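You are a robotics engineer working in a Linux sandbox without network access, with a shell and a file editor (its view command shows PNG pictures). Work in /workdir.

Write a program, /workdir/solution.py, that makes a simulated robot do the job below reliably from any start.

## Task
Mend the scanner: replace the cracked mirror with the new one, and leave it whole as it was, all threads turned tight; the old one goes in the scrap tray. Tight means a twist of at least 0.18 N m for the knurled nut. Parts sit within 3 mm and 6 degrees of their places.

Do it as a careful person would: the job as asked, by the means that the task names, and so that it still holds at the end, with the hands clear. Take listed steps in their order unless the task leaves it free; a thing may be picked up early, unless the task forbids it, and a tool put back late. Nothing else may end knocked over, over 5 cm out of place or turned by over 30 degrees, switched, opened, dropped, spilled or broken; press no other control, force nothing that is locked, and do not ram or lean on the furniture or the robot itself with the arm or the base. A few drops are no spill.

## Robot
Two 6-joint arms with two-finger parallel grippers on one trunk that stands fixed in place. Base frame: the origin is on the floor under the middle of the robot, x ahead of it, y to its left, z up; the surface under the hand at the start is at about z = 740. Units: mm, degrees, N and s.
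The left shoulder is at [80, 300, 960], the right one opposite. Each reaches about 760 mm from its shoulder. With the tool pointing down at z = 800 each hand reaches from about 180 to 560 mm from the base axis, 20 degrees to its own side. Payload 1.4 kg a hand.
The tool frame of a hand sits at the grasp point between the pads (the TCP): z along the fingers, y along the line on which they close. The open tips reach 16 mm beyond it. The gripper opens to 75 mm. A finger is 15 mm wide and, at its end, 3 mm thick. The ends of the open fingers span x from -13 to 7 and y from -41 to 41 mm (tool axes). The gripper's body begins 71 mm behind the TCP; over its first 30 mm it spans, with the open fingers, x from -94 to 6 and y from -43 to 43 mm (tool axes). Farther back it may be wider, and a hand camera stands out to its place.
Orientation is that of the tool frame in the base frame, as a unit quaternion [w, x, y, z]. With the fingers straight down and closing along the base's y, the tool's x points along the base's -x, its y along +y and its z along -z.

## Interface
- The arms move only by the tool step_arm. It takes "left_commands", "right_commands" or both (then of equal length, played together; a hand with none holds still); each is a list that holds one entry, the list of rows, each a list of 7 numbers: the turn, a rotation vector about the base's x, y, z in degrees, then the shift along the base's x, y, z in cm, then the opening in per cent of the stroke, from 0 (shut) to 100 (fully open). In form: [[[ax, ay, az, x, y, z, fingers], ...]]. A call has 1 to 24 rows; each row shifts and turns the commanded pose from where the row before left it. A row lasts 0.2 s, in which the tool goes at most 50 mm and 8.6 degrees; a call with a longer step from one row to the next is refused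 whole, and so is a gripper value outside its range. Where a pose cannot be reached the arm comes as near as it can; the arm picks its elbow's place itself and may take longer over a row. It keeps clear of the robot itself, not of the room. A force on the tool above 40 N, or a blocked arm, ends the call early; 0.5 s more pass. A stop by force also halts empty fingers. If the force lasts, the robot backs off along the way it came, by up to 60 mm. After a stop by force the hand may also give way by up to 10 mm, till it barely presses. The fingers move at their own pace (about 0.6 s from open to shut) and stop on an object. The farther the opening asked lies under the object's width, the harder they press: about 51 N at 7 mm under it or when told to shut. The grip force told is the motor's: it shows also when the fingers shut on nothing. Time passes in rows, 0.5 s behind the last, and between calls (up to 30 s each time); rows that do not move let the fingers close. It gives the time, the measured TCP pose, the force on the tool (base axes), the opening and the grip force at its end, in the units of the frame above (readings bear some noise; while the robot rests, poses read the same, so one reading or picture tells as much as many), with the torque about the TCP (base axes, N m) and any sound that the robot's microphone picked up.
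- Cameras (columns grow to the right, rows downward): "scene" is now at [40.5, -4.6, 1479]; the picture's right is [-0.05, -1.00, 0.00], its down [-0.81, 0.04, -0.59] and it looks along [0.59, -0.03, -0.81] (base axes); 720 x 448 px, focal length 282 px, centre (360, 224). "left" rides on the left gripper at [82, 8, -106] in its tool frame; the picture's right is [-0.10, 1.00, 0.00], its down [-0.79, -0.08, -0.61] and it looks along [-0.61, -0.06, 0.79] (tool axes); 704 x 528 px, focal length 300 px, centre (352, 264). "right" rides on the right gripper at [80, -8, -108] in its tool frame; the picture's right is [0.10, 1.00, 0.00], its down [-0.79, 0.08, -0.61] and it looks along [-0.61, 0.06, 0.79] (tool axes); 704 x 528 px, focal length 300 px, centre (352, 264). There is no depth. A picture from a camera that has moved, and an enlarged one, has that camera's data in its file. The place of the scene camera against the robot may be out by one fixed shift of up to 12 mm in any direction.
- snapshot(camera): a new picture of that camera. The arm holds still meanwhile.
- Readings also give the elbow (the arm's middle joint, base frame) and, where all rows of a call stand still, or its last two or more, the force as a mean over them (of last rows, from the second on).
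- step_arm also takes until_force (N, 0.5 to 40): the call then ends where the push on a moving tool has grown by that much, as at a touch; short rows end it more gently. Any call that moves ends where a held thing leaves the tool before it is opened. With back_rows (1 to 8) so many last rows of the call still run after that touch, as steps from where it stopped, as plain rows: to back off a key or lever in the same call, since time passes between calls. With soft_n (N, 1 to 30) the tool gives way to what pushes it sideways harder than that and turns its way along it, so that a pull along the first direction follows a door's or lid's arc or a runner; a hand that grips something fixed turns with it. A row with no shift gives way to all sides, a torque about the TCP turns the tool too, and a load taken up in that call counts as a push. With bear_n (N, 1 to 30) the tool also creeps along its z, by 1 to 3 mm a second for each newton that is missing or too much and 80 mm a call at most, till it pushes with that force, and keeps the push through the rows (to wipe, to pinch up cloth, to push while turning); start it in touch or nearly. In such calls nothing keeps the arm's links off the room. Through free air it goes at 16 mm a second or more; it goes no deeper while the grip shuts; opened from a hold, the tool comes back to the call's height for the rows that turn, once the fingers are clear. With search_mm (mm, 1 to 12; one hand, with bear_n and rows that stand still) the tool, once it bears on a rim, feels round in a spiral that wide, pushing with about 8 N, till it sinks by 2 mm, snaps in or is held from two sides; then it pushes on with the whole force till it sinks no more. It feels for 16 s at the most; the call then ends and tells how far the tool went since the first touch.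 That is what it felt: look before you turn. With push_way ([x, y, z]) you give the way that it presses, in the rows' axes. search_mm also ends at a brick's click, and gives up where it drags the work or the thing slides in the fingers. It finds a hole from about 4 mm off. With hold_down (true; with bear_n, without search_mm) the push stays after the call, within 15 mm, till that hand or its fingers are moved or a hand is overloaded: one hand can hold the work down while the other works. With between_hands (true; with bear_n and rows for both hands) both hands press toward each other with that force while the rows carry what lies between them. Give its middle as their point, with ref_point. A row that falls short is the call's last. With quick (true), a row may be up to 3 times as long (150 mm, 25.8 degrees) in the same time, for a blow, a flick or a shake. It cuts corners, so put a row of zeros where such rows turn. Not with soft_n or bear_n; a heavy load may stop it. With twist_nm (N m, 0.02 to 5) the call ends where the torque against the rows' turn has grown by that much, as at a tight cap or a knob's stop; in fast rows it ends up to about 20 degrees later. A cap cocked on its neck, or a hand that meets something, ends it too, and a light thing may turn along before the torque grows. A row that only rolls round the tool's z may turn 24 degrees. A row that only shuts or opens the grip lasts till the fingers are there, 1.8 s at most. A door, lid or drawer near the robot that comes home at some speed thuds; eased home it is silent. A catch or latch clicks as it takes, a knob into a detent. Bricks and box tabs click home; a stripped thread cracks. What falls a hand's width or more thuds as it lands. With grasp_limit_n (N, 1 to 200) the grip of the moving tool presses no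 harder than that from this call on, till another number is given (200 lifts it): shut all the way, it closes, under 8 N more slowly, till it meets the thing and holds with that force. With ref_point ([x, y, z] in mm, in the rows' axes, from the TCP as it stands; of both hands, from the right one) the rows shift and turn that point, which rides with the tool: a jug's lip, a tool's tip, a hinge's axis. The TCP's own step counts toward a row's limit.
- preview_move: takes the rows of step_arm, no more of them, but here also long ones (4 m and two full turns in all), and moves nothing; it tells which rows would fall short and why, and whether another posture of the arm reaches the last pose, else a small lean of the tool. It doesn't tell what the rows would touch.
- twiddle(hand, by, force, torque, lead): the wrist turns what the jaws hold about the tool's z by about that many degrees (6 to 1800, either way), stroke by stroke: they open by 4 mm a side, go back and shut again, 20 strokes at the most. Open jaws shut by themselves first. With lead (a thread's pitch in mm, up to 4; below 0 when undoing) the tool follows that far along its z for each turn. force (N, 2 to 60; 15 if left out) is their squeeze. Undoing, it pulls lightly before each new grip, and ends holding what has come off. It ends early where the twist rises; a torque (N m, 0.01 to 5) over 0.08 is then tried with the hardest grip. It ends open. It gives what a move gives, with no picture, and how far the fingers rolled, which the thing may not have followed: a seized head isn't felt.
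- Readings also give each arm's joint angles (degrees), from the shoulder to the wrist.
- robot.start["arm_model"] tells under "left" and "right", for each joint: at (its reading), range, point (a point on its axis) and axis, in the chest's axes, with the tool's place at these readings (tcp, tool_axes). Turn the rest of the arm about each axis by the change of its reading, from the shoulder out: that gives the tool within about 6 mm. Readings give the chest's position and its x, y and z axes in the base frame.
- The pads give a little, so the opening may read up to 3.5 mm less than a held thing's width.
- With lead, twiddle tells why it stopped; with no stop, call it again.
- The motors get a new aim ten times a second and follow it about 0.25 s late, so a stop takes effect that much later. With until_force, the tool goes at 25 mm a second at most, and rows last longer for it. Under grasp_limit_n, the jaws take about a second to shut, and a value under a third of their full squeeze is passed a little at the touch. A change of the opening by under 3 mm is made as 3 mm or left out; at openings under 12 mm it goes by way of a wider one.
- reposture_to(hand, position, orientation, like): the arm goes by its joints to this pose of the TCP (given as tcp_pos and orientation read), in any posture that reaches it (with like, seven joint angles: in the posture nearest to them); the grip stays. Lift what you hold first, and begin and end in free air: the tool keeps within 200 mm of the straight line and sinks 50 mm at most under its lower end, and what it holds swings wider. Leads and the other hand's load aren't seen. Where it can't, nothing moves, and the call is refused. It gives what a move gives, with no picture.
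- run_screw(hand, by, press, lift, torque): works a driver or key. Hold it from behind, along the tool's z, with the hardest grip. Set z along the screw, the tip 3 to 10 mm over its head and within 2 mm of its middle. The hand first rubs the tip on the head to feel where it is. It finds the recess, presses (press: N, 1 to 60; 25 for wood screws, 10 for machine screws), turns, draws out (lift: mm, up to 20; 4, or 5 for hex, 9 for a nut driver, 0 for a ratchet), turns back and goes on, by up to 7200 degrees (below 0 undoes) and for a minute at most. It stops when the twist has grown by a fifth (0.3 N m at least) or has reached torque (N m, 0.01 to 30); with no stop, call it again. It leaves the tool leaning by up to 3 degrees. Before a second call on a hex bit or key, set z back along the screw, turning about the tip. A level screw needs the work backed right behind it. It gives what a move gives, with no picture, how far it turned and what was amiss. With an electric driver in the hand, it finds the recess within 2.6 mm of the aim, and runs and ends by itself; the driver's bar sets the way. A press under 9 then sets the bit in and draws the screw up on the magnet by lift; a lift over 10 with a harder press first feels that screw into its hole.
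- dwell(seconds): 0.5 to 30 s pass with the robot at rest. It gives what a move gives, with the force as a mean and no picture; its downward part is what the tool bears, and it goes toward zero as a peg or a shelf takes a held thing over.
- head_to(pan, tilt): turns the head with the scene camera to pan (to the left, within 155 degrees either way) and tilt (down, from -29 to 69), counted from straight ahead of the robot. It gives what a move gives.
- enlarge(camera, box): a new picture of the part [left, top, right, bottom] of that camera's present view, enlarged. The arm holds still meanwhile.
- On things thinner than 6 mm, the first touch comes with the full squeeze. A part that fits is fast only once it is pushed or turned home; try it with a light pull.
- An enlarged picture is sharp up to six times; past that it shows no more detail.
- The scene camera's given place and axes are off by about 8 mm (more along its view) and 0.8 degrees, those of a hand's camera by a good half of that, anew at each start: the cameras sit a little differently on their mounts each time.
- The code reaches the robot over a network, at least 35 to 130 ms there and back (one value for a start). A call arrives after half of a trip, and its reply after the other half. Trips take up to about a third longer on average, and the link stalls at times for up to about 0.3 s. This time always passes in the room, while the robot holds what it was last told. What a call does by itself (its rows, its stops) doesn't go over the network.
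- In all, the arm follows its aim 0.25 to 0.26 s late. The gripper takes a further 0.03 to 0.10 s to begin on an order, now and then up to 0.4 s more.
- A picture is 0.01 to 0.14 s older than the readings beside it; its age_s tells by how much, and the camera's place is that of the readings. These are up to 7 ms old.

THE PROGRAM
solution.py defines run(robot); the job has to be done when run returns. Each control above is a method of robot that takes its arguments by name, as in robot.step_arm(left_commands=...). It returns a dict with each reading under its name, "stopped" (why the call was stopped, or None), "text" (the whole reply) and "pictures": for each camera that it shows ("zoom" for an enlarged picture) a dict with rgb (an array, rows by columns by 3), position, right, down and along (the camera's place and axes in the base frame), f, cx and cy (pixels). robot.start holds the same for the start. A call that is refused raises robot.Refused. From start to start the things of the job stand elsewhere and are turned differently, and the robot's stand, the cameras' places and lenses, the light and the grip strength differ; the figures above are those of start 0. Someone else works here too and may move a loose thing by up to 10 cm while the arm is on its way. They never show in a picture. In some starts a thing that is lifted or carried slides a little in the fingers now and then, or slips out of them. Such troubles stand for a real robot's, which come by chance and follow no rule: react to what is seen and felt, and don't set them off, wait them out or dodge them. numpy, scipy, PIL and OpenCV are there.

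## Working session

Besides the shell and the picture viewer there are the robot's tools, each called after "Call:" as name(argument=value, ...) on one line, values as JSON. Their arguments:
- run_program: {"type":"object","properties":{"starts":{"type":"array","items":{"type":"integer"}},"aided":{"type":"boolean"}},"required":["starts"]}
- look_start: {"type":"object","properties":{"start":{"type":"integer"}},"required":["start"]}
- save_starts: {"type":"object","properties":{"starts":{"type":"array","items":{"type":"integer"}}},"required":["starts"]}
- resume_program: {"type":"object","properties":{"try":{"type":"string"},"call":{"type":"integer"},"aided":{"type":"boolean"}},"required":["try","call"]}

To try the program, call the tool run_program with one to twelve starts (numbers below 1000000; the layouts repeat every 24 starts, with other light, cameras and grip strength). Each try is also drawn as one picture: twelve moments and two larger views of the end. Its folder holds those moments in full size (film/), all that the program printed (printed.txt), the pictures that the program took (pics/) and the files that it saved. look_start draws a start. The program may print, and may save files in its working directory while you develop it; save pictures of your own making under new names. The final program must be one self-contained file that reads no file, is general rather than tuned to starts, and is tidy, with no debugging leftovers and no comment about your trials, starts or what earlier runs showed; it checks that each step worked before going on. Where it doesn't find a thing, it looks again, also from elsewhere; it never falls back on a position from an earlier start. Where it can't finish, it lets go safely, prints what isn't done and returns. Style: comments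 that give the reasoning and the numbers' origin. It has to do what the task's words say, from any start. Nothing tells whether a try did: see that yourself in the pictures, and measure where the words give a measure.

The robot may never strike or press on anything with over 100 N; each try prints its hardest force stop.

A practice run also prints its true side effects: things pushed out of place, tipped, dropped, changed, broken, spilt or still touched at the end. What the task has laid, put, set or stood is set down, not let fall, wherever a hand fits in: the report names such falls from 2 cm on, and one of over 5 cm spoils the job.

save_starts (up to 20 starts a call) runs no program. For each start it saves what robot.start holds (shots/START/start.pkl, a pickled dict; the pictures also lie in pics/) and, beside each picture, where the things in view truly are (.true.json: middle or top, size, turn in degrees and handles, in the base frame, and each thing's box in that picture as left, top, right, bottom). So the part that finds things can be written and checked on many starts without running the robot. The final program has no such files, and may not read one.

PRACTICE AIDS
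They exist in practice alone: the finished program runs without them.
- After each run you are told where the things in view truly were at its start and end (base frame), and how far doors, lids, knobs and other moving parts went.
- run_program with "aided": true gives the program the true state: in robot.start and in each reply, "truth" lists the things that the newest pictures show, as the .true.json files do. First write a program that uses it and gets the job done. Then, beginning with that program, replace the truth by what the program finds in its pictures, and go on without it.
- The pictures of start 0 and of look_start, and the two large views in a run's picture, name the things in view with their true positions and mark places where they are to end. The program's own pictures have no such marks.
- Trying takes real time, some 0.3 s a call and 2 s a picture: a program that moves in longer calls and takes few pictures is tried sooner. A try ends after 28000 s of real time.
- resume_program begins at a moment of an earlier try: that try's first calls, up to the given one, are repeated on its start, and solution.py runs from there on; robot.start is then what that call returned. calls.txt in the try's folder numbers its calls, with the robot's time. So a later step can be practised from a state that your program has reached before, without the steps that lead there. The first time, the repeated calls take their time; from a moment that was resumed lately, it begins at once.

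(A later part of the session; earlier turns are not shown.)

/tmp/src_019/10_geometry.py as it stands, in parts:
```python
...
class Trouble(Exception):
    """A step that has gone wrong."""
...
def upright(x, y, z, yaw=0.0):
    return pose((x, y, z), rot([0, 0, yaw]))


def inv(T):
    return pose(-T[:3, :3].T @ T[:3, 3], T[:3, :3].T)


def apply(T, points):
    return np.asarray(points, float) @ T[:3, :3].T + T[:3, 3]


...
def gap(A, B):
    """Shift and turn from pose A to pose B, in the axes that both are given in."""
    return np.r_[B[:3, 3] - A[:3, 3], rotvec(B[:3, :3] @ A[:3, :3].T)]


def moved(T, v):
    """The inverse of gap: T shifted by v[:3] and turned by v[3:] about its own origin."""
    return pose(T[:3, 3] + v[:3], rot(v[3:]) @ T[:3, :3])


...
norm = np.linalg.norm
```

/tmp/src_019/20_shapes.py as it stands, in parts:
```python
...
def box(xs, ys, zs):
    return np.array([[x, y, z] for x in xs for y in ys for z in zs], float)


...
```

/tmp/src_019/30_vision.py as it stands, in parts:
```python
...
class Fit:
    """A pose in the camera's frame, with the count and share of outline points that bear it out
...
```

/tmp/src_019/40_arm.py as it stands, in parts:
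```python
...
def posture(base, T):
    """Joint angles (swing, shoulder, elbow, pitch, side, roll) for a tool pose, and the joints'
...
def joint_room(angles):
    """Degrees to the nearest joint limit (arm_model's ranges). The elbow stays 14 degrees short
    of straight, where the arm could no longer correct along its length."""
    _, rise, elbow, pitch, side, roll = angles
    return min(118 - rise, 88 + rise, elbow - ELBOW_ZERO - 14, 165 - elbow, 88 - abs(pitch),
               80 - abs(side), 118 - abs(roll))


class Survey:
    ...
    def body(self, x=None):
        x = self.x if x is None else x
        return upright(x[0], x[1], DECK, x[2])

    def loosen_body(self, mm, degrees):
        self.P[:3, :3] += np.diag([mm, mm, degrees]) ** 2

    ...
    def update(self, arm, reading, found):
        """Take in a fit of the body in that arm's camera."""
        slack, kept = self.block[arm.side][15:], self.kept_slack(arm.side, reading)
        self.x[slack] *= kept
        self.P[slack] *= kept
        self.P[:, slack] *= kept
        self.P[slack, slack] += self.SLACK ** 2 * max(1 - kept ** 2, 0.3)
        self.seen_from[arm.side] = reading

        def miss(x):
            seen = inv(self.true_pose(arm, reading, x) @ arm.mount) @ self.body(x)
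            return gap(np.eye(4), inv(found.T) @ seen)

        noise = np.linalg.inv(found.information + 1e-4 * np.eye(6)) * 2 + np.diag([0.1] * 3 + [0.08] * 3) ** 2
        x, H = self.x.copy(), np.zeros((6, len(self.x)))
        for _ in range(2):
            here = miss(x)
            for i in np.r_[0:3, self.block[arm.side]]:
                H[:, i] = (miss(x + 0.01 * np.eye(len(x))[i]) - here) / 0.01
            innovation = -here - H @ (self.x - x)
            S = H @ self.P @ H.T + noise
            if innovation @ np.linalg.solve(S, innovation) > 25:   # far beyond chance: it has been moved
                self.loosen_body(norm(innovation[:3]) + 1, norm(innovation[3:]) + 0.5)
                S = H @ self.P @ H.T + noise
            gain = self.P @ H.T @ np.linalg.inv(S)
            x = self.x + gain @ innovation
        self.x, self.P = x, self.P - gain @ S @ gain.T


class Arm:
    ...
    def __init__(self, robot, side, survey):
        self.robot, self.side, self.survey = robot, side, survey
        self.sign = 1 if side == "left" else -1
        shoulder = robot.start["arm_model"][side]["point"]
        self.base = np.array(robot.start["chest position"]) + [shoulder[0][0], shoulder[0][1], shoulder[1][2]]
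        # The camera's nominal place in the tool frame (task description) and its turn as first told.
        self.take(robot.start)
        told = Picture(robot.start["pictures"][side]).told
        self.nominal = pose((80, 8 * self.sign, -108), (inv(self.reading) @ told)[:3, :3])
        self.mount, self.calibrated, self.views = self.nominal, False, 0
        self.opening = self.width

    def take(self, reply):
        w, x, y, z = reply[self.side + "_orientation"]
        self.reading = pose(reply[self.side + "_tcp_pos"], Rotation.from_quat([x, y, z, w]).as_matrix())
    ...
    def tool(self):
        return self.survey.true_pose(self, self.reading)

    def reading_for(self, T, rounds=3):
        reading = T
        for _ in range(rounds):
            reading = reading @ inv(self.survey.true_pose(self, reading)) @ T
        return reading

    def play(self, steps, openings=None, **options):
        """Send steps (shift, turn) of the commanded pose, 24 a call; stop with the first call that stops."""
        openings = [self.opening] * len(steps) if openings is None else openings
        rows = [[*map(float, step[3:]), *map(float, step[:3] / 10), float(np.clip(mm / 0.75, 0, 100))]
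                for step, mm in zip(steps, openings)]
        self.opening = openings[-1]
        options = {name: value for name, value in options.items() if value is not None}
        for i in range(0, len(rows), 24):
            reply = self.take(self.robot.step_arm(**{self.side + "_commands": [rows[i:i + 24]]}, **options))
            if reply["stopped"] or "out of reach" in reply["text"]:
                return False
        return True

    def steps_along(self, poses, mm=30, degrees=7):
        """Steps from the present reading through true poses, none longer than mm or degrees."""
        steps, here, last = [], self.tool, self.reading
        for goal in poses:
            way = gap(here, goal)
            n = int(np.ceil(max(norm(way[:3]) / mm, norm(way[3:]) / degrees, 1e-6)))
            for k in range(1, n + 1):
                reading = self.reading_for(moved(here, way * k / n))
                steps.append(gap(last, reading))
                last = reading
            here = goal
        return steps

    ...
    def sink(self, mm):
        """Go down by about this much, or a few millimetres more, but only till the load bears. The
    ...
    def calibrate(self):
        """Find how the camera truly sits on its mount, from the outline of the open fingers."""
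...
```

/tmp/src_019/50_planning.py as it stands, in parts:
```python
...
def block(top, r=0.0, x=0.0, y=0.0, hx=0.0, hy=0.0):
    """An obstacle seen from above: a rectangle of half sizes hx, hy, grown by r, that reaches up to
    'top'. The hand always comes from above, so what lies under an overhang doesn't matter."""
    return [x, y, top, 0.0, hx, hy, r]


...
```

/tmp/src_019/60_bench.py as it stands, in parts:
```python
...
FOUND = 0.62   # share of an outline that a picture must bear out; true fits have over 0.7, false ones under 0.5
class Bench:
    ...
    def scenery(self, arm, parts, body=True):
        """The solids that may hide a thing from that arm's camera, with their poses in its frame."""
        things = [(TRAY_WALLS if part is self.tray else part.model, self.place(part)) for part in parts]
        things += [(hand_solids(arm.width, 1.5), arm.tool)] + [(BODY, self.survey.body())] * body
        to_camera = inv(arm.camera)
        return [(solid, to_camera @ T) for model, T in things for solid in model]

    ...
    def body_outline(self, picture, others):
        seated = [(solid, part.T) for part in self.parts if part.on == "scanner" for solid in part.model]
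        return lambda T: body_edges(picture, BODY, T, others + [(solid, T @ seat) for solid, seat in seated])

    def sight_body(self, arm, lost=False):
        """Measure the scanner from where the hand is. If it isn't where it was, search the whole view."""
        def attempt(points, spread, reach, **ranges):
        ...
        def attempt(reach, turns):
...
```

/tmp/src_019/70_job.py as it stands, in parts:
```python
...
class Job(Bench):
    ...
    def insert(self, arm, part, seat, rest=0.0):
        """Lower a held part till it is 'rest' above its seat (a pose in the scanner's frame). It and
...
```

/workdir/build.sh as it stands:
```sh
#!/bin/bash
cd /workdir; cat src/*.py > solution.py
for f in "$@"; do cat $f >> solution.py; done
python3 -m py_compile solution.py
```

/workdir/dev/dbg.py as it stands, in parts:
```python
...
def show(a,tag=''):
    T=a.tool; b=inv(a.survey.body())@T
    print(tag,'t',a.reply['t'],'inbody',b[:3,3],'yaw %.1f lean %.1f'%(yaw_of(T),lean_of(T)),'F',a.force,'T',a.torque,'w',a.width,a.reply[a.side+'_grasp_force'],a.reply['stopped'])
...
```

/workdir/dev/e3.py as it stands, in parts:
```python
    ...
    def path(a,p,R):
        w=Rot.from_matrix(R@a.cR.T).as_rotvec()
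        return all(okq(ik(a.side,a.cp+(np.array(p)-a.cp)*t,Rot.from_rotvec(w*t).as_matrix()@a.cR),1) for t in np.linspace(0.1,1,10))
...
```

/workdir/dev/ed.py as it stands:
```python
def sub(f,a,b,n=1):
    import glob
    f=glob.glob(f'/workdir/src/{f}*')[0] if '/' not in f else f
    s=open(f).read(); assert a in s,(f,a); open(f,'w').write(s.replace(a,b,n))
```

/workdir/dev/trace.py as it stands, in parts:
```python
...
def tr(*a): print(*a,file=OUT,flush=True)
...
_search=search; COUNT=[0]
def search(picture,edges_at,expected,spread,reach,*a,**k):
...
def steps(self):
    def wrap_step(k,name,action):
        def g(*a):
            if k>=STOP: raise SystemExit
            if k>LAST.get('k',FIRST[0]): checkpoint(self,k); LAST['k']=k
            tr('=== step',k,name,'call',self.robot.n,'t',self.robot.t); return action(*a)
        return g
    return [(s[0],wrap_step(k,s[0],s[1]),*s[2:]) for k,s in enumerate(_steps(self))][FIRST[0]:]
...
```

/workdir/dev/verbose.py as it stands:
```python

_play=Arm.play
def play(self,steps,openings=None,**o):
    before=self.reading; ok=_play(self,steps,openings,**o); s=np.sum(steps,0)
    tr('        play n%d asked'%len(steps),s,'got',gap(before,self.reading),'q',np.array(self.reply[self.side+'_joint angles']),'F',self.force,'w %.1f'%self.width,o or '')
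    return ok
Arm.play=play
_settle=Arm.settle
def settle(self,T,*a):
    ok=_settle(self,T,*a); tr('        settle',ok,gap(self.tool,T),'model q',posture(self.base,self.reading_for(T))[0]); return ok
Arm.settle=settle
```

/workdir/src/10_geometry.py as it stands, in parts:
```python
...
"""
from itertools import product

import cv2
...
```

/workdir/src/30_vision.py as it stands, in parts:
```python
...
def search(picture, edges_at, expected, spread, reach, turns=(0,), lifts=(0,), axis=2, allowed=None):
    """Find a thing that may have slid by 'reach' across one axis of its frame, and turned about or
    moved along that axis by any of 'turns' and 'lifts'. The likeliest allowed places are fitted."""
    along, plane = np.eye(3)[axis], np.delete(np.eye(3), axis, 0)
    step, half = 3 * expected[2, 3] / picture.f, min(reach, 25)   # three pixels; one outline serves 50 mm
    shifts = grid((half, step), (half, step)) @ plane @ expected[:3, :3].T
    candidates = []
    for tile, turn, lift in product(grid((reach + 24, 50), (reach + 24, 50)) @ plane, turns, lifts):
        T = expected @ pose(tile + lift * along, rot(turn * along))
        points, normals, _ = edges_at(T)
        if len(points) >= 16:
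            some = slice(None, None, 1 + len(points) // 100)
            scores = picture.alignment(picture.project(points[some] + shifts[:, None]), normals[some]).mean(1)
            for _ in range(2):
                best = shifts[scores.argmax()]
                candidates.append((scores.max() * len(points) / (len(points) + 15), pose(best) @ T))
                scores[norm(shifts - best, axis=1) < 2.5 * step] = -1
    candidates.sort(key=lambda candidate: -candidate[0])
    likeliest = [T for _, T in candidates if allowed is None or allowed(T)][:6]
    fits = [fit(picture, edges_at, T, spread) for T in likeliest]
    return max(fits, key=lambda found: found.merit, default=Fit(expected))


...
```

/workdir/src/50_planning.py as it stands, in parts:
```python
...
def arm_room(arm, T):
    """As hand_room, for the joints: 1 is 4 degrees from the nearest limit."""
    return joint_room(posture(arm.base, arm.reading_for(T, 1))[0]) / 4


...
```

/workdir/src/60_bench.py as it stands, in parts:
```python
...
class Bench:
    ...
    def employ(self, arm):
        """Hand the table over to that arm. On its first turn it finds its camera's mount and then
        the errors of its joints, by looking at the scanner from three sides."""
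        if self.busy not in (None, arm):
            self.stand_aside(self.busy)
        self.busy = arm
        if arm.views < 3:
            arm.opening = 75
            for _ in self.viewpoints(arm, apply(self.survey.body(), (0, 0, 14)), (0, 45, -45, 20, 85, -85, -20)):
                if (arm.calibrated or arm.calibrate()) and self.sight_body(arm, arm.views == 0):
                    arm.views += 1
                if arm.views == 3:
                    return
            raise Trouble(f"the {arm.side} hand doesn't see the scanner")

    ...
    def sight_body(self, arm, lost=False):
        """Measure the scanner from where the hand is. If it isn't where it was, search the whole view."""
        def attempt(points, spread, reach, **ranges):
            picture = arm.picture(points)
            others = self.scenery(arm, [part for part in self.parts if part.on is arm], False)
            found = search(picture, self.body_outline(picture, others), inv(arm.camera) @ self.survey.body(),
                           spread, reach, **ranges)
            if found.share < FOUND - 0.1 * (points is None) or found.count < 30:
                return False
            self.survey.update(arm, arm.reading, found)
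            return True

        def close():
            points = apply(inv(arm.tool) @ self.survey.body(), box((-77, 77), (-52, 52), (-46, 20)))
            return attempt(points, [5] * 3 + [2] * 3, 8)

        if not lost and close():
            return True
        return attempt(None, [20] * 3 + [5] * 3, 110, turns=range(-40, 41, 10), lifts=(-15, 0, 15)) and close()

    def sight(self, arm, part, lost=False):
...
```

View /tmp/a.png

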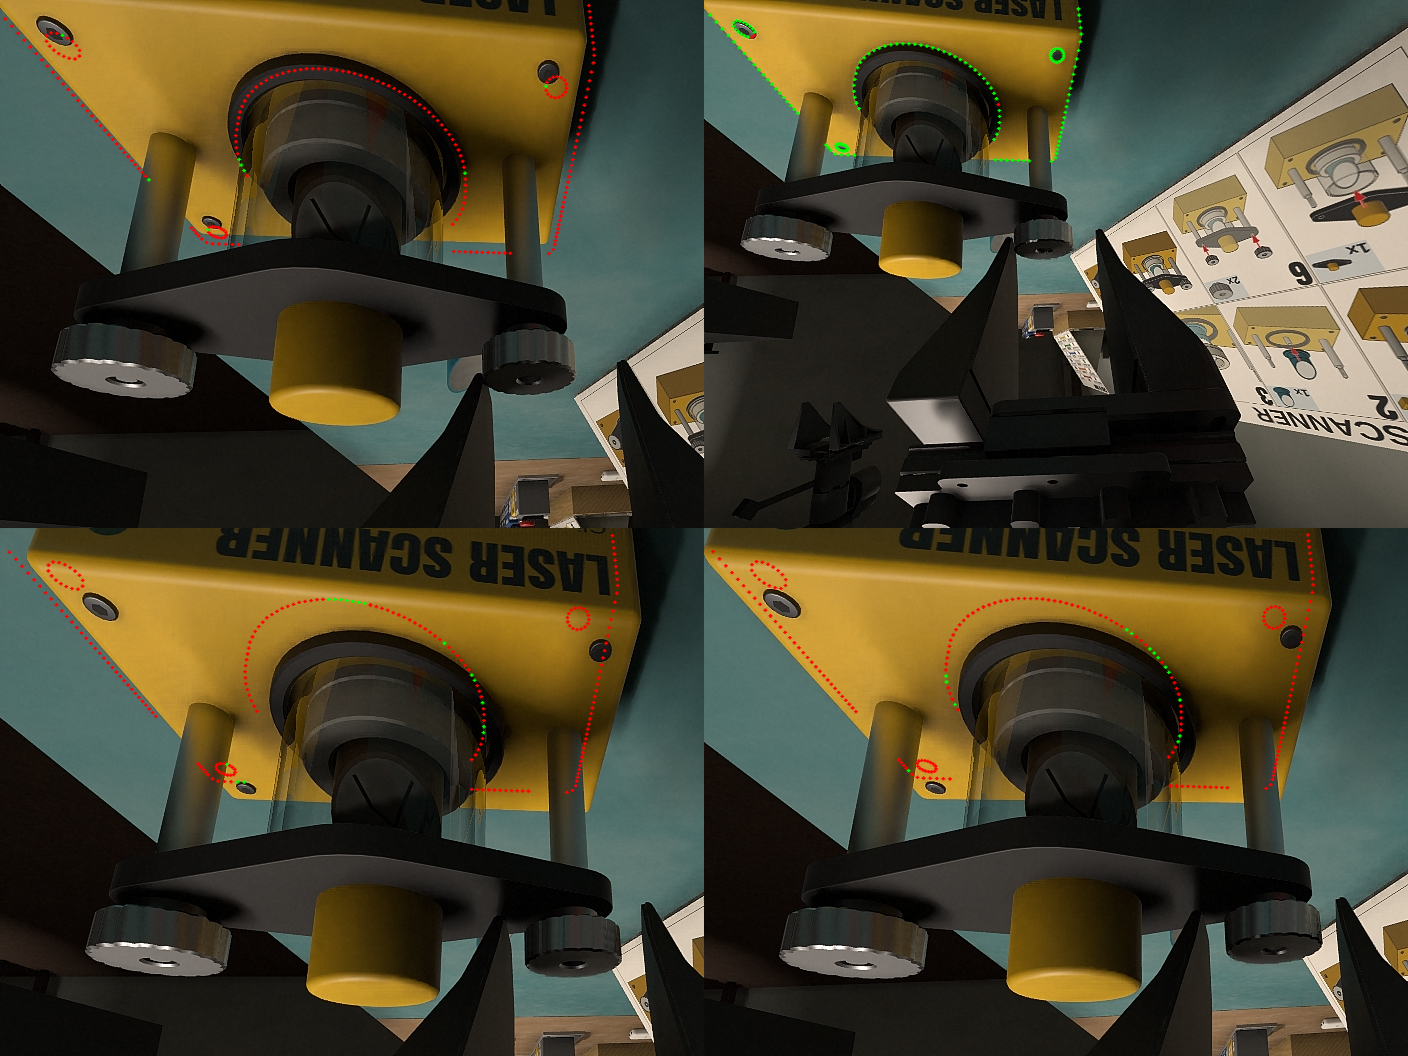

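```bash
cd /workdir && cat dev/ed.py && python3 - <<'EOF'
import sys; sys.path.insert(0,'dev')
from ed import sub
sub('30','''    likeliest = [T for _, T in candidates if allowed is None or allowed(T)][:6]''','''    likeliest = [T for _, T in candidates if allowed is None or allowed(T)][:6 + reach // 5]''')
sub('60','''        def attempt(points, spread, reach, **ranges):
            picture = arm.picture(points)
            others = self.scenery(arm, [part for part in self.parts if part.on is arm], False)
            found = search(picture, self.body_outline(picture, others), inv(arm.camera) @ self.survey.body(),
                           spread, reach, **ranges)
            if found.share < FOUND - 0.1 * (points is None) or found.count < 30:
                return False
            self.survey.update(arm, arm.reading, found)
            return True

        def close():
            points = apply(inv(arm.tool) @ self.survey.body(), box((-77, 77), (-52, 52), (-46, 20)))
            return attempt(points, [5] * 3 + [2] * 3, 8)

        if not lost and close():
            return True
        return attempt(None, [20] * 3 + [5] * 3, 110, turns=range(-40, 41, 10), lifts=(-15, 0, 15)) and close()
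''','''        def attempt(T, zoom, *ranges):
            picture = arm.picture(apply(arm.mount @ T, box((-77, 77), (-52, 52), (-46, 20))) if zoom else None)
            others = self.scenery(arm, [part for part in self.parts if part.on is arm], False)
            return search(picture, self.body_outline(picture, others), T, *ranges)

        expected, near = inv(arm.camera) @ self.survey.body(), ([5] * 3 + [2] * 3, 8)
        found = Fit(expected) if lost else attempt(expected, True, *near)
        if found.share < FOUND + 0.08 or found.count < 35:
            rough = attempt(expected, False, [20] * 3 + [5] * 3, 110, range(-40, 41, 10), (-15, 0, 15))
            found = attempt(rough.T, True, *near)
            # One corner, a screw's spacing off, can bear out 0.8 of 50 points. It takes more to move the scanner.
            if min(rough.merit, found.merit) < 0.72:
                return False
        self.survey.update(arm, arm.reading, found)
        return True
''')
sub('40','''            if innovation @ np.linalg.solve(S, innovation) > 25:   # far beyond chance: it has been moved
                self.loosen_body(norm(innovation[:3]) + 1, norm(innovation[3:]) + 0.5)
''','''            # Far beyond chance: the scanner has been moved, or the joints' offsets were too sure.
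            if innovation @ np.linalg.solve(S, innovation) > 25:
                self.loosen_body(norm(innovation[:3]) + 1, norm(innovation[3:]) + 0.5)
                joints = self.block[arm.side][:6]
                self.P[joints, joints] += (self.ARM_SPREAD[:6] / 5) ** 2
''')
sub('50','''    """As hand_room, for the joints: 1 is 4 degrees from the nearest limit."""
    return joint_room(posture(arm.base, arm.reading_for(T, 1))[0]) / 4
''','''    """As hand_room, for the joints: 1 is 4 degrees from the nearest limit. A joint meets its hard
    stop by its true angle, so its offset counts too, with half as much again for its play."""
    angles = posture(arm.base, arm.reading_for(T, 1))[0]
    return min(joint_room(angles), joint_room(angles + 1.5 * arm.survey.x[arm.survey.block[arm.side][:6]])) / 4
''')
sub('40','''        self.opening = self.width

''','''        self.opening = self.width
        self.aim = self.reading   # the commanded pose, which the robot doesn't tell

''')
sub('40','''            if reply["stopped"] or "out of reach" in reply["text"]:
                return False
        return True
''','''            self.aim = reduce(moved, steps[i:i + 24], self.aim)
            stopped = reply["stopped"] or "out of reach" in reply["text"]
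            if stopped or "bear_n" in options:
                self.aim = self.reading
            if stopped:
                return False
        return True

    def lagging(self):
        """The pose from which to count the next steps. Counting from the reading makes up for what
        friction leaves; but only so far, lest the command runs away from a hand that is held up."""
        lead = gap(self.reading, self.aim)
        excess = [v * max(0, 1 - most / max(norm(v), 1e-9)) for v, most in ((lead[:3], 5), (lead[3:], 2))]
        return moved(self.reading, np.concatenate(excess))
''')
sub('40','''        steps, here, last = [], self.tool, self.reading''','''        steps, here, last = [], self.tool, self.lagging()''')
sub('10','''from itertools import product
''','''from functools import reduce
from itertools import product
''')
sub('60','''(0, 45, -45, 20, 85, -85, -20)):
                if (arm.calibrated or arm.calibrate()) and self.sight_body(arm, arm.views == 0):
                    arm.views += 1
                if arm.views == 3:
                    return
            raise Trouble(f"the {arm.side} hand doesn't see the scanner")''','''(0, 45, 85, 20, -45, -85, -20)):
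                if (arm.calibrated or arm.calibrate()) and self.sight_body(arm, arm.views == 0):
                    arm.views += 1
        if arm.views < 3:
            raise Trouble(f"the {arm.side} hand doesn't see the scanner")''')
EOF
grep -n "def settle" -A12 src/40_arm.py
cat > /tmp/stop.py <<'EOF'
_ro=Job.rise_of; NS=[0]
def rise_of(self,arm,nut):
    T0=None
    for w in (0,0,0.5,1,3):
        if w: arm.take(self.robot.dwell(seconds=w))
        E=inv(arm.camera)@self.survey.body()
        p=arm.picture(apply(arm.mount@E,box((-77,77),(-52,52),(-46,20))))
        E=inv(arm.camera)@self.survey.body()
        f=_search(p,self.body_outline(p,self.scenery(arm,[],False)),E,[5]*3+[2]*3,10,range(-6,7,3),(-4,0,4))
        true=self.survey.body()@inv(f.T)@inv(arm.mount)
        tr('   DIAG wait',w,f.count,'%.2f'%f.share,'true-model',gap(arm.tool,true),'F',arm.force,'lead',gap(arm.reading,arm.aim))
    NS[0]+=1
    if NS[0]>3: raise SystemExit
    return _ro(self,arm,nut)
Job.rise_of=rise_of
EOF
sed -i "s/'w %.1f'%self.width,o or '')/'w %.1f'%self.width,'lead',gap(self.reading,self.aim))/" dev/verbose.py
./build.sh dev/trace.py dev/verbose.py /tmp/stop.py
```

```text
def sub(f,a,b,n=1):
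    import glob
    f=glob.glob(f'/workdir/src/{f}*')[0] if '/' not in f else f
    s=open(f).read(); assert a in s,(f,a); open(f,'w').write(s.replace(a,b,n))
184:    def settle(self, T, within=0.5, tries=6):
185-        """Friction leaves the tool a millimetre or two off its command: correct that by the readings."""
186-        for _ in range(tries):
187-            miss = gap(self.reading, self.reading_for(T))
188-            if norm(miss[:2]) < within and abs(miss[2]) < 1.5 * within and norm(miss[3:]) < within:
189-                return True
190-            self.play([miss * 0.4, miss * 0.4, np.zeros(6)]) if max(norm(miss[:3]) / 40, norm(miss[3:]) / 7) < 1 \
191-                else self.move(T)
192-        return False
193-
194-    def grip(self, mm):
195-        self.play([np.zeros(6)] * 3, [mm] * 3)
196-
```

Call:
run_program(starts=[29], aided=true)

```text
start 29: the program ran to its end; ended at 175 s after 110 calls; force stops 0; side effects: none; picture: runs/025_start29/film.png
truly, at the start (base frame, mm): scanner body middle [487.0, 30.0, 800.0], turned -178.0 degrees; mirror middle [520.0, -178.0, 764.0], turned 131.0 degrees; light shield middle [487.0, 30.0, 795.0], turned -178.0 degrees; scanner window middle [487.0, 30.0, 812.0], turned -178.0 degrees; laser head middle [487.0, 30.0, 854.0], turned -178.0 degrees; knurled nut middle [539.0, 32.0, 854.0], turned -178.0 degrees; knurled nut middle [435.0, 29.0, 854.0], turned -178.0 degrees; cracked mirror middle [487.0, 30.0, 810.0], turned -178.0 degrees; scan scrap top [607.0, 251.0, 744.0], turned -64.0 degrees; scrap tray middle [607.0, 251.0, 755.0], turned -64.0 degrees
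truly, at the end (base frame, mm): scanner body middle [487.0, 31.0, 800.0], turned -178.0 degrees; mirror middle [520.0, -178.0, 764.0], turned 131.0 degrees; light shield middle [487.0, 31.0, 795.0], turned -178.0 degrees; scanner window middle [487.0, 31.0, 812.0], turned -178.0 degrees; laser head middle [487.0, 31.0, 854.0], turned -178.0 degrees; knurled nut middle [539.0, 32.0, 857.0], turned 91.0 degrees; knurled nut middle [435.0, 29.0, 854.0], turned -178.0 degrees; cracked mirror middle [487.0, 31.0, 810.0], turned -178.0 degrees; scan scrap top [607.0, 251.0, 744.0], turned -64.0 degrees; scrap tray middle [607.0, 251.0, 755.0], turned -64.0 degrees; leaflet middle [783.0, -153.0, 873.0], turned -105.0 degrees
stopped at step 99
calls 110 t 175.1
```

```bash
cd /workdir && grep -v "play n\|settle" runs/025_start29/trace.txt | cut -c1-170 | head -90; grep "play n" runs/025_start29/trace.txt | sed 's/.*lead//' | head -70 | paste - - - - | cut -c1-200
```

```text
=== step 0 find the things call 0 t 0
      fit#1 reach 49 n 161 share 0.98 [22.7  1.8 17.9  0.2 -0.2  1.8] 3.6s
> employ left call 6 t 9.4
      fit#2 reach 12 n 103 share 0.90 [ 0.9 -0.6 -4.5  0.2 -0.1 -0.2] 0.1s
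 < calibrate  = True [-1.1  0.4  4.3 -0.2  0.1  0.2]
      fit#3 reach 110 n 78 share 0.99 [-4.1 -1.4 -7.5  1.1  5.  -6. ] 5.3s
      fit#4 reach 8 n 112 share 0.97 [-0.3  0.1  0.6  0.1  0.1 -0.1] 0.1s
 < sight_body left True  = True [502.2  34.6  -3.8]
      fit#5 reach 8 n 171 share 0.98 [-6.9 -2.8 -1.6  0.2  1.2  0. ] 0.1s
 < sight_body left False  = True [501.6  38.5   1.3]
      fit#6 reach 8 n 151 share 0.95 [ 1.2  0.8 -0.  -0.7 -0.4  0.1] 0.1s
 < sight_body left False  = True [501.7  39.5   1.5]
      fit#7 reach 8 n 165 share 0.95 [-0.2 -0.7  0.1  0.5  0.1 -0. ] 0.1s
 < sight_body left False  = True [502.8  38.8   1.9]
      fit#8 reach 8 n 119 share 0.99 [-2.1 -1.2  0.2  0.1  0.1 -0.3] 0.1s
 < sight_body left False  = True [502.1  38.6   1.9]
> discover scrap tray red 10 call 19 t 36.6
      fit#9 reach 120 n 87 share 0.99 [ -5.6  -7.3  -4.5   0.1   0.  116. ] 3.0s
      fit#10 reach 10 n 166 share 0.86 [ 0.1 -0.3 -0.2  0.1 -0.   0.1] 0.5s
 < sight left scrap tray True  = True [625.1 258.7 735.3 y116][([607.0, 251.0, 755.0], -64.0, 0)]
> discover new mirror blue 15 call 22 t 39.3
      fit#11 reach 120 n 65 share 0.97 [ 12.5  -3.5   0.3   0.    0.  132.6] 3.0s
      fit#12 reach 10 n 175 share 0.91 [ 0.6  0.2  0.3  0.1  0.  -0.9] 0.5s
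 < sight left new mirror True  = True [538.2 -171.2 740.7 y132][([520.0, -178.0, 764.0], 131.0, 0), ([487.0, 30.0, 810.0], -178.0, 0)]
=== step 1 undo a nut call 25 t 46.6
> unscrew nut call 25 t 46.6
 > reach_nut nut True call 25 t 46.6
  > employ left call 25 t 46.6
      fit#13 reach 8 n 96 share 0.95 [-1.4  0.7  1.1 -0.   0.2 -0.4] 0.1s
  < sight_body left  = True [502.5  38.5   1.8]
      fit#14 reach 8 n 112 share 0.93 [ 0.8  0.3 -0.7  0.1  0.2 -0.4] 0.1s
  < sight_body left  = True [502.7  38.5   1.9]
 < reach_nut nut True  = (left 35 -77.7 22.3) 
 < swing left nut 35 22.3 19.1 16  = (True 99.1) F[-9.8  8.   0.4] Tz -0.10 w 25.4
 < swing left nut 35 -77.7 38.6 23  = (True 98.6) F[-10.8   2.2  -1.1] Tz 0.06 w 38.3
   DIAG wait 0 206 0.94 true-model [ 1.2 -0.6  2.9 -0.2 -0.6  0. ] F [-10.8   2.2  -1.1] lead [-1.3 -0.3 -2.2  0.4  0.2 -0.2]
   DIAG wait 0 207 0.93 true-model [-2.   1.1 -1.5  0.1  0.2 -0. ] F [-10.8   2.2  -1.1] lead [ 0.1 -0.5 -0.5  0.3 -0.1 -0.2]
   DIAG wait 0.5 208 0.95 true-model [-2.   1.2 -1.5  0.1  0.2 -0. ] F [ 2.2 -0.9  1.2] lead [ 0.2 -0.6 -0.3  0.3 -0.1 -0.2]
   DIAG wait 1 208 0.95 true-model [-2.1  1.2 -1.5  0.1  0.2  0. ] F [ 1.9 -0.5  0.9] lead [ 0.2 -0.7 -0.2  0.2 -0.1 -0.2]
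   DIAG wait 3 207 0.95 true-model [-2.   1.3 -1.6  0.1  0.2 -0. ] F [ 1.3 -0.5  0.7] lead [ 0.3 -0.7 -0.1  0.2 -0.1 -0.2]
      fit#15 reach 8 n 209 share 0.95 [ 2.2 -1.5  1.5 -0.1 -0.2  0. ] 0.1s
 < sight_body left  = True [505.3  37.4   1.8]
      fit#16 reach 3 n 55 share 0.74 [-0.3  0.6  0.3  0.1 -0.1  0. ] 0.2s
 < sight_seated left nut (0.3 0.3 3 0.3 0.3 0.1) {'lifts': (-3, 0, 3)} = [51.7 0.6 60.6 y0] 
 < swing left nut 35 22.3 22.1 16  = (True 99.4) F[ 7.3 -5.7  3.3] Tz 0.05 w 26.1
 < swing left nut 35 -77.7 38.6 23  = (True 99.0) F[ 6.2 -3.   0.1] Tz 0.05 w 38.9
 < swing left nut 35 22.3 22.1 16  = (True 99.4) F[-5.   3.2  0.5] Tz -0.10 w 25.7
 < swing left nut 35 -77.7 38.6 23  = (True 98.2) F[10.5 -3.1  0.5] Tz 0.00 w 38.9
 < swing left nut 35 22.3 22.1 16  = (True 99.2) F[-7.1  4.9  0.5] Tz -0.11 w 25.4
 < swing left nut 35 -77.7 38.6 23  = (True 98.7) F[ 3.5 -2.1  1. ] Tz 0.00 w 38.6
   DIAG wait 0 202 0.94 true-model [ 4.3 -1.6  5.9 -0.4 -0.9  0.1] F [ 3.5 -2.1  1. ] lead [ 0.8 -0.2 -1.   0.  -0.3 -0.2]
   DIAG wait 0 207 0.95 true-model [-0.2  0.7 -0.3  0.   0.1  0. ] F [ 3.5 -2.1  1. ] lead [ 2.1 -0.6  0.9 -0.1 -0.6 -0.3]
   DIAG wait 0.5 204 0.94 true-model [-0.2  0.7 -0.4  0.   0.1  0. ] F [ 6.1 -2.1  1.2] lead [ 2.1 -0.6  0.9 -0.1 -0.6 -0.3]
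   DIAG wait 1 203 0.94 true-model [-0.2  0.8 -0.3  0.   0.1  0. ] F [ 5.  -1.6  0.9] lead [ 2.2 -0.6  1.  -0.1 -0.7 -0.3]
   DIAG wait 3 204 0.94 true-model [-0.6  0.3 -0.3  0.   0.1  0. ] F [-2.   0.7 -0.1] lead [ 1.2 -0.8  0.3 -0.  -0.5 -0.3]
      fit#17 reach 8 n 204 share 0.94 [ 0.7 -0.3  0.2 -0.  -0.1 -0. ] 0.1s
 < sight_body left  = True [505.6  37.3   1.8]
      fit#18 reach 3 n 60 share 0.81 [-0.1  1.2  0.4  0.1 -0.1  0. ] 0.2s
 < sight_seated left nut (0.3 0.3 3 0.3 0.3 0.1) {'lifts': (-3, 0, 3)} = [51.9 1.2 61.5 y0] 
 < swing left nut 35 22.3 22.1 16  = (True 99.4) F[-3.3  3.3  2.9] Tz -0.09 w 25.7
 < swing left nut 35 -77.7 38.6 23  = (True 98.2) F[-6.3  1.6 -0.8] Tz 0.05 w 38.9
 < swing left nut 35 22.3 22.1 16  = (True 99.4) F[-0.1 -0.1  1.1] Tz -0.09 w 25.7
 < swing left nut 35 -77.7 38.6 23  = (True 98.2) F[-0.1 -0.8  1.6] Tz 0.05 w 38.9
 < swing left nut 35 22.3 22.1 16  = (True 99.3) F[-9.3  7.6  0.4] Tz -0.13 w 25.4
 < swing left nut 35 -77.7 38.6 23  = (True 98.2) F[10.6 -3.2  0.6] Tz 0.07 w 38.6
   DIAG wait 0 199 0.95 true-model [ 6.4 -2.3  8.8 -0.5 -1.3  0. ] F [10.6 -3.2  0.6] lead [ 0.3 -0.1  0.1 -0.1 -0.1 -0.5]
   DIAG wait 0 207 0.95 true-model [ 0.7  0.3 -0.4  0.   0.  -0. ] F [10.6 -3.2  0.6] lead [ 1.3 -0.4  1.3 -0.1 -0.3 -0.5]
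   DIAG wait 0.5 205 0.94 true-model [ 0.6  0.4 -0.3  0.   0.   0. ] F [ 6.  -1.8  1.3] lead [ 1.3 -0.4  1.4 -0.1 -0.3 -0.5]
   DIAG wait 1 205 0.94 true-model [ 0.6  0.4 -0.4  0.   0.  -0. ] F [ 5.2 -1.8  1. ] lead [ 1.3 -0.4  1.4 -0.1 -0.3 -0.5]
   DIAG wait 3 204 0.94 true-model [ 0.6  0.3 -0.4  0.   0.  -0. ] F [ 4.  -1.3  0.7] lead [ 1.4 -0.5  1.5 -0.1 -0.3 -0.5]
      fit#19 reach 8 n 204 share 0.94 [-0.6 -0.3  0.3 -0.  -0.  -0. ] 0.1s
 < sight_body left  = True [505.6  37.3   1.8]
      fit#20 reach 3 n 59 share 0.80 [ 0.2 -0.5 -0.1  0.   0.1 -0. ] 0.2s
 < sight_seated left nut (0.3 0.3 3 0.3 0.3 0.1) {'lifts': (-3, 0, 3)} = [52.2 -0.5 61.8 y-0] 
 < swing left nut 35 22.3 22.1 16  = (True 99.7) F[ 3.6 -1.9 -0.5] Tz -0.11 w 25.7
 < swing left nut 35 -77.7 38.6 23  = (True 98.5) F[ 3.3 -1.   0.9] Tz 0.05 w 38.6
 < swing left nut 35 22.3 22.1 16  = (True 99.4) F[-3.7  2.8  2.2] Tz -0.12 w 26.1
 < swing left nut 35 -77.7 38.6 23  = (True 99.0) F[-9.3  3.3 -0.3] Tz 0.08 w 38.9
 < swing left nut 35 22.3 22.1 16  = (True 99.4) F[-9.3  8.   0.7] Tz -0.07 w 25.7
 < swing left nut 35 -77.7 38.6 23  = (True 98.7) F[ 5.1 -2.5  2.2] Tz 0.05 w 38.6
   DIAG wait 0 202 0.95 true-model [ 5.9 -4.3 10.4 -0.6 -1.5 -0.4] F [ 5.1 -2.5  2.2] lead [ 1.7 -1.3  1.8 -0.1 -0.9 -0.3]
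   DIAG wait 0 206 0.95 true-model [-0.9 -1.2  0.   0.   0.  -0.4] F [ 5.1 -2.5  2.2] lead [ 1.5 -1.1  2.8 -0.1 -0.8 -0.3]
   DIAG wait 0.5 208 0.95 true-model [-0.8 -1.2  0.1  0.   0.1 -0.4] F [ 7.9 -3.   1. ] lead [ 1.5 -1.1  2.9 -0.1 -0.8 -0.3]
   DIAG wait 1 208 0.95 true-model [-0.9 -1.1  0.1  0.   0.1 -0.4] F [ 6.8 -2.4  0.8] lead [ 1.5 -1.1  2.9 -0.1 -0.8 -0.3]
   DIAG wait 3 205 0.94 true-model [-0.8 -1.   0.1  0.   0.1 -0.4] F [ 5.6 -2.   0.5] lead [ 1.5 -1.2  2.9 -0.1 -0.8 -0.3]
 [-0.2 -0.7  1.3  0.1 -0.3  0.3]	 [-0.3  0.5  0.8  0.1 -0.1 -0.1]	 [ 1.1 -0.4  1.1 -0.  -0.1  0. ]	 [-0.3 -0.4 -0.8  0.2  0.1  0.1]
 [-0.4 -0.7  1.  -0.3 -0.1 -0.2]	 [-0.5 -0.5 -0.3  0.1  0.3 -0.4]	 [-0.2 -0.7  0.9  0.3 -0.2  0.2]	 [-0.7 -1.4  1.2  0.1 -0.  -0.1]
 [ 0.4 -1.1  0.5 -0.1 -0.1  0.1]	 [-0.2 -0.6  0.8 -0.   0.2 -0. ]	 [-0.3 -0.6 -1.5  0.2  0.4 -0.4]	 [-0.4 -1.  -0.9 -0.   0.1  0.1]
 [ 0.6 -0.6  1.5 -0.  -0.2 -0.1]	 [ 0.6  0.2  1.9 -0.  -0.1 -0.1]	 [-0.3 -0.3  1.4 -0.1  0.  -0.2]	 [ 0.  -0.7 -1.3 -0.   0.2 -0.3]
 [ 0.6 -0.3 -0.2 -0.1  0.2 -0.3]	 [ 0.3  0.1  0.2 -0.  -0.2  0.6]	 [ 0.4 -1.1 -0.1  0.3 -0.1  0. ]	 [ 0.3 -0.5 -0.1  0.1  0.2 -0.2]
 [ 1.9 -0.9 -1.2  0.1 -0.5  0.2]	 [ 2.9 -1.3  1.6 -0.1 -0.7 -0.3]	 [ 0.5 -0.   2.  -0.2 -0.3 -0.3]	 [-0.7 -0.4  0.6 -0.2 -0.2 -0.1]
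 [ 0.4 -0.4  0.3  0.2 -0.2  0.7]	 [-0.4 -1.4 -1.4  0.1  0.  -0.3]	 [-0.6 -0.9  0.3 -0.1 -0.  -0.3]	 [-0.1 -1.   0.7 -0.2 -0.1 -0.3]
 [ 1.7 -0.7  1.   0.1 -0.7  0.5]	 [ 1.9 -0.2 -0.3 -0.1 -0.5 -0. ]	 [ 0.  -0.3  0.2  0.2 -0.1 -0.2]	 [-0.5 -0.6 -0.6  0.  -0.2 -0. ]
 [ 1.2 -1.1 -0.7  0.1 -0.2  0.7]	 [ 3.2 -1.4  1.7 -0.1 -0.8 -0.3]	 [ 0.8 -0.2  1.3  0.2 -0.2 -0.2]	 [-0.5 -0.   0.7  0.2  0.  -0.1]
 [-0.5 -0.2 -0.4  0.1  0.2  0.7]	 [ 0.3 -1.9 -0.1  0.  -0.1 -0.4]	 [ 0.6 -0.8  2.  -0.2 -0.2 -0.5]	 [-0.2 -0.2  1.  -0.1 -0.4 -0.3]
 [ 0.   0.2  1.1  0.1 -0.2  0.5]	 [ 2.1 -0.5  0.8 -0.2 -0.4 -0.4]	 [-1.  -0.1  0.3 -0.4 -0.1 -0.4]	 [ 0.1 -1.2  2.4 -0.2 -0.3 -0.1]
 [ 1.8 -0.2  3.3  0.3 -0.5  0.5]	 [ 2.3 -1.2  3.3 -0.2 -0.9 -0.3]	 [-0.1 -0.8  1.2  0.1 -0.4 -0.2]	 [-0.1 -0.8  2.1 -0.1 -0.  -0.2]
 [ 1.7  0.1  1.4  0.2 -0.8  0.2]	 [ 3.1 -1.8  1.4 -0.3 -0.8 -0.3]	 [ 0.2 -0.6 -0.2  0.1 -0.4 -0.2]	 [ 0.2 -0.5  2.1  0.1 -0.4 -0.2]
 [ 2.1  0.2  2.7  0.3 -0.6  0.4]	 [ 2.8 -1.9  1.9 -0.2 -1.1 -0.2]		
```

```bash
cd /workdir
cp -r src /tmp/src_025 && python3 - <<'EOF'
import sys; sys.path.insert(0,'dev')
from ed import sub
# --- arm
sub('40','''        self.aim = self.reading   # the commanded pose, which the robot doesn't tell
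''','''        self.aim = self.reading   # the commanded pose, which the robot doesn't tell
        self.margin = 0.0         # degrees of the joints' ranges that are given up after falling short
        self.at_rest = True
''')
sub('40','''        self.opening = openings[-1]
''','''        self.opening, self.at_rest = openings[-1], False
''')
sub('40','''            here = goal
        return steps

    def move(self, *poses, mm=30, degrees=7, **options):
        return self.play(self.steps_along(poses, mm, degrees), **options)

    def settle(self, T, within=0.5, tries=6):
        """Friction leaves the tool a millimetre or two off its command: correct that by the readings."""
        for _ in range(tries):
            miss = gap(self.reading, self.reading_for(T))
            if norm(miss[:2]) < within and abs(miss[2]) < 1.5 * within and norm(miss[3:]) < within:
                return True
            self.play([miss * 0.4, miss * 0.4, np.zeros(6)]) if max(norm(miss[:3]) / 40, norm(miss[3:]) / 7) < 1 \\
                else self.move(T)
        return False
''','''            here = goal
        if len(steps) > 2:   # ease in and out, or the soft arm swings
            steps = [steps[0] / 3, steps[0] * 2 / 3, *steps[1:-1], steps[-1] * 2 / 3, steps[-1] / 3]
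        return steps

    def move(self, *poses, mm=30, degrees=7, **options):
        return self.play(self.steps_along(poses, mm, degrees), **options)

    def settle(self, T, within, tries=3):
        """Friction leaves the tool a millimetre or two off its command: correct that by the readings."""
        for _ in range(tries):
            miss = gap(self.tool, T)
            if norm(miss[:2]) < within and abs(miss[2]) < 1.5 * within and norm(miss[3:]) < within:
                return
            self.play([step * 0.4 for step in self.steps_along([T], 15, 5) for _ in range(2)] + [np.zeros(6)])
        if norm(gap(self.tool, T)[:3]) > 4:
            self.margin = min(self.margin + 2, 6)
            raise Trouble(f"the {self.side} hand falls short of its place")

    def rest(self):
        """A stretched arm swings on by some millimetres after a move, which its motors don't show."""
        if not self.at_rest:
            self.take(self.robot.dwell(seconds=0.5))
        self.at_rest = True
''')
sub('40','''        also the freshest and finest reading of the tool."""
''','''        also the freshest and finest reading of the tool."""
        self.rest()
''')
sub('40','''    def sink(self, mm):
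        """Go down by about this much, or a few millimetres more, but only till the load bears. The
        tool gives way at over 5 N, so it presses with some 12 N at most. Tells if it got that far."""''','''    def sink(self, mm, push):
        """Go down by about this much, or a few millimetres more, but only till the load bears with
        that push. Free of it, the tool creeps 1.5 mm a call for each newton. Tells if it got that far."""''')
sub('40','''bear_n=5, push_way=[0, 0, -1])
            if z - self.tool[2, 3] < 3 + 1.2 * rows''','''bear_n=push, push_way=[0, 0, -1])
            if z - self.tool[2, 3] < 0.6 * push + 1.2 * rows''')
sub('50','''    return min(joint_room(angles), joint_room(angles + 1.5 * arm.survey.x[arm.survey.block[arm.side][:6]])) / 4
''','''    offsets = arm.survey.x[arm.survey.block[arm.side][:6]]
    return (min(joint_room(angles), joint_room(angles + 1.5 * offsets)) - arm.margin) / 4
''')
EOF
grep -n "arm.settle\|arm.sink\|about(\|tilt_of" src/*.py
```

```text
src/10_geometry.py:66:def about(point, vector):
src/10_geometry.py:85:def tilt_of(T):
src/70_job.py:97:        arm.settle(raised(G, clear), 0.8, 3)
src/70_job.py:99:        arm.settle(G, 0.7, 3)
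src/70_job.py:153:        arm.sink(10)
src/70_job.py:203:            arm.settle(raised(goal(), part.guide + 12), 0.5, 3)
src/70_job.py:206:                if arm.sink(height()):
src/70_job.py:254:        arm.settle(raised(self.nut_pose(nut, lean, first), 24), 0.8, 4)
src/70_job.py:278:            arm.settle(self.nut_pose(nut, lean, first), 0.8, 2)
src/70_job.py:295:            arm.settle(self.nut_pose(nut, lean, first), 0.8, 2)
src/70_job.py:315:            arm.settle(self.nut_pose(nut, lean, first), 0.6, 3)
```

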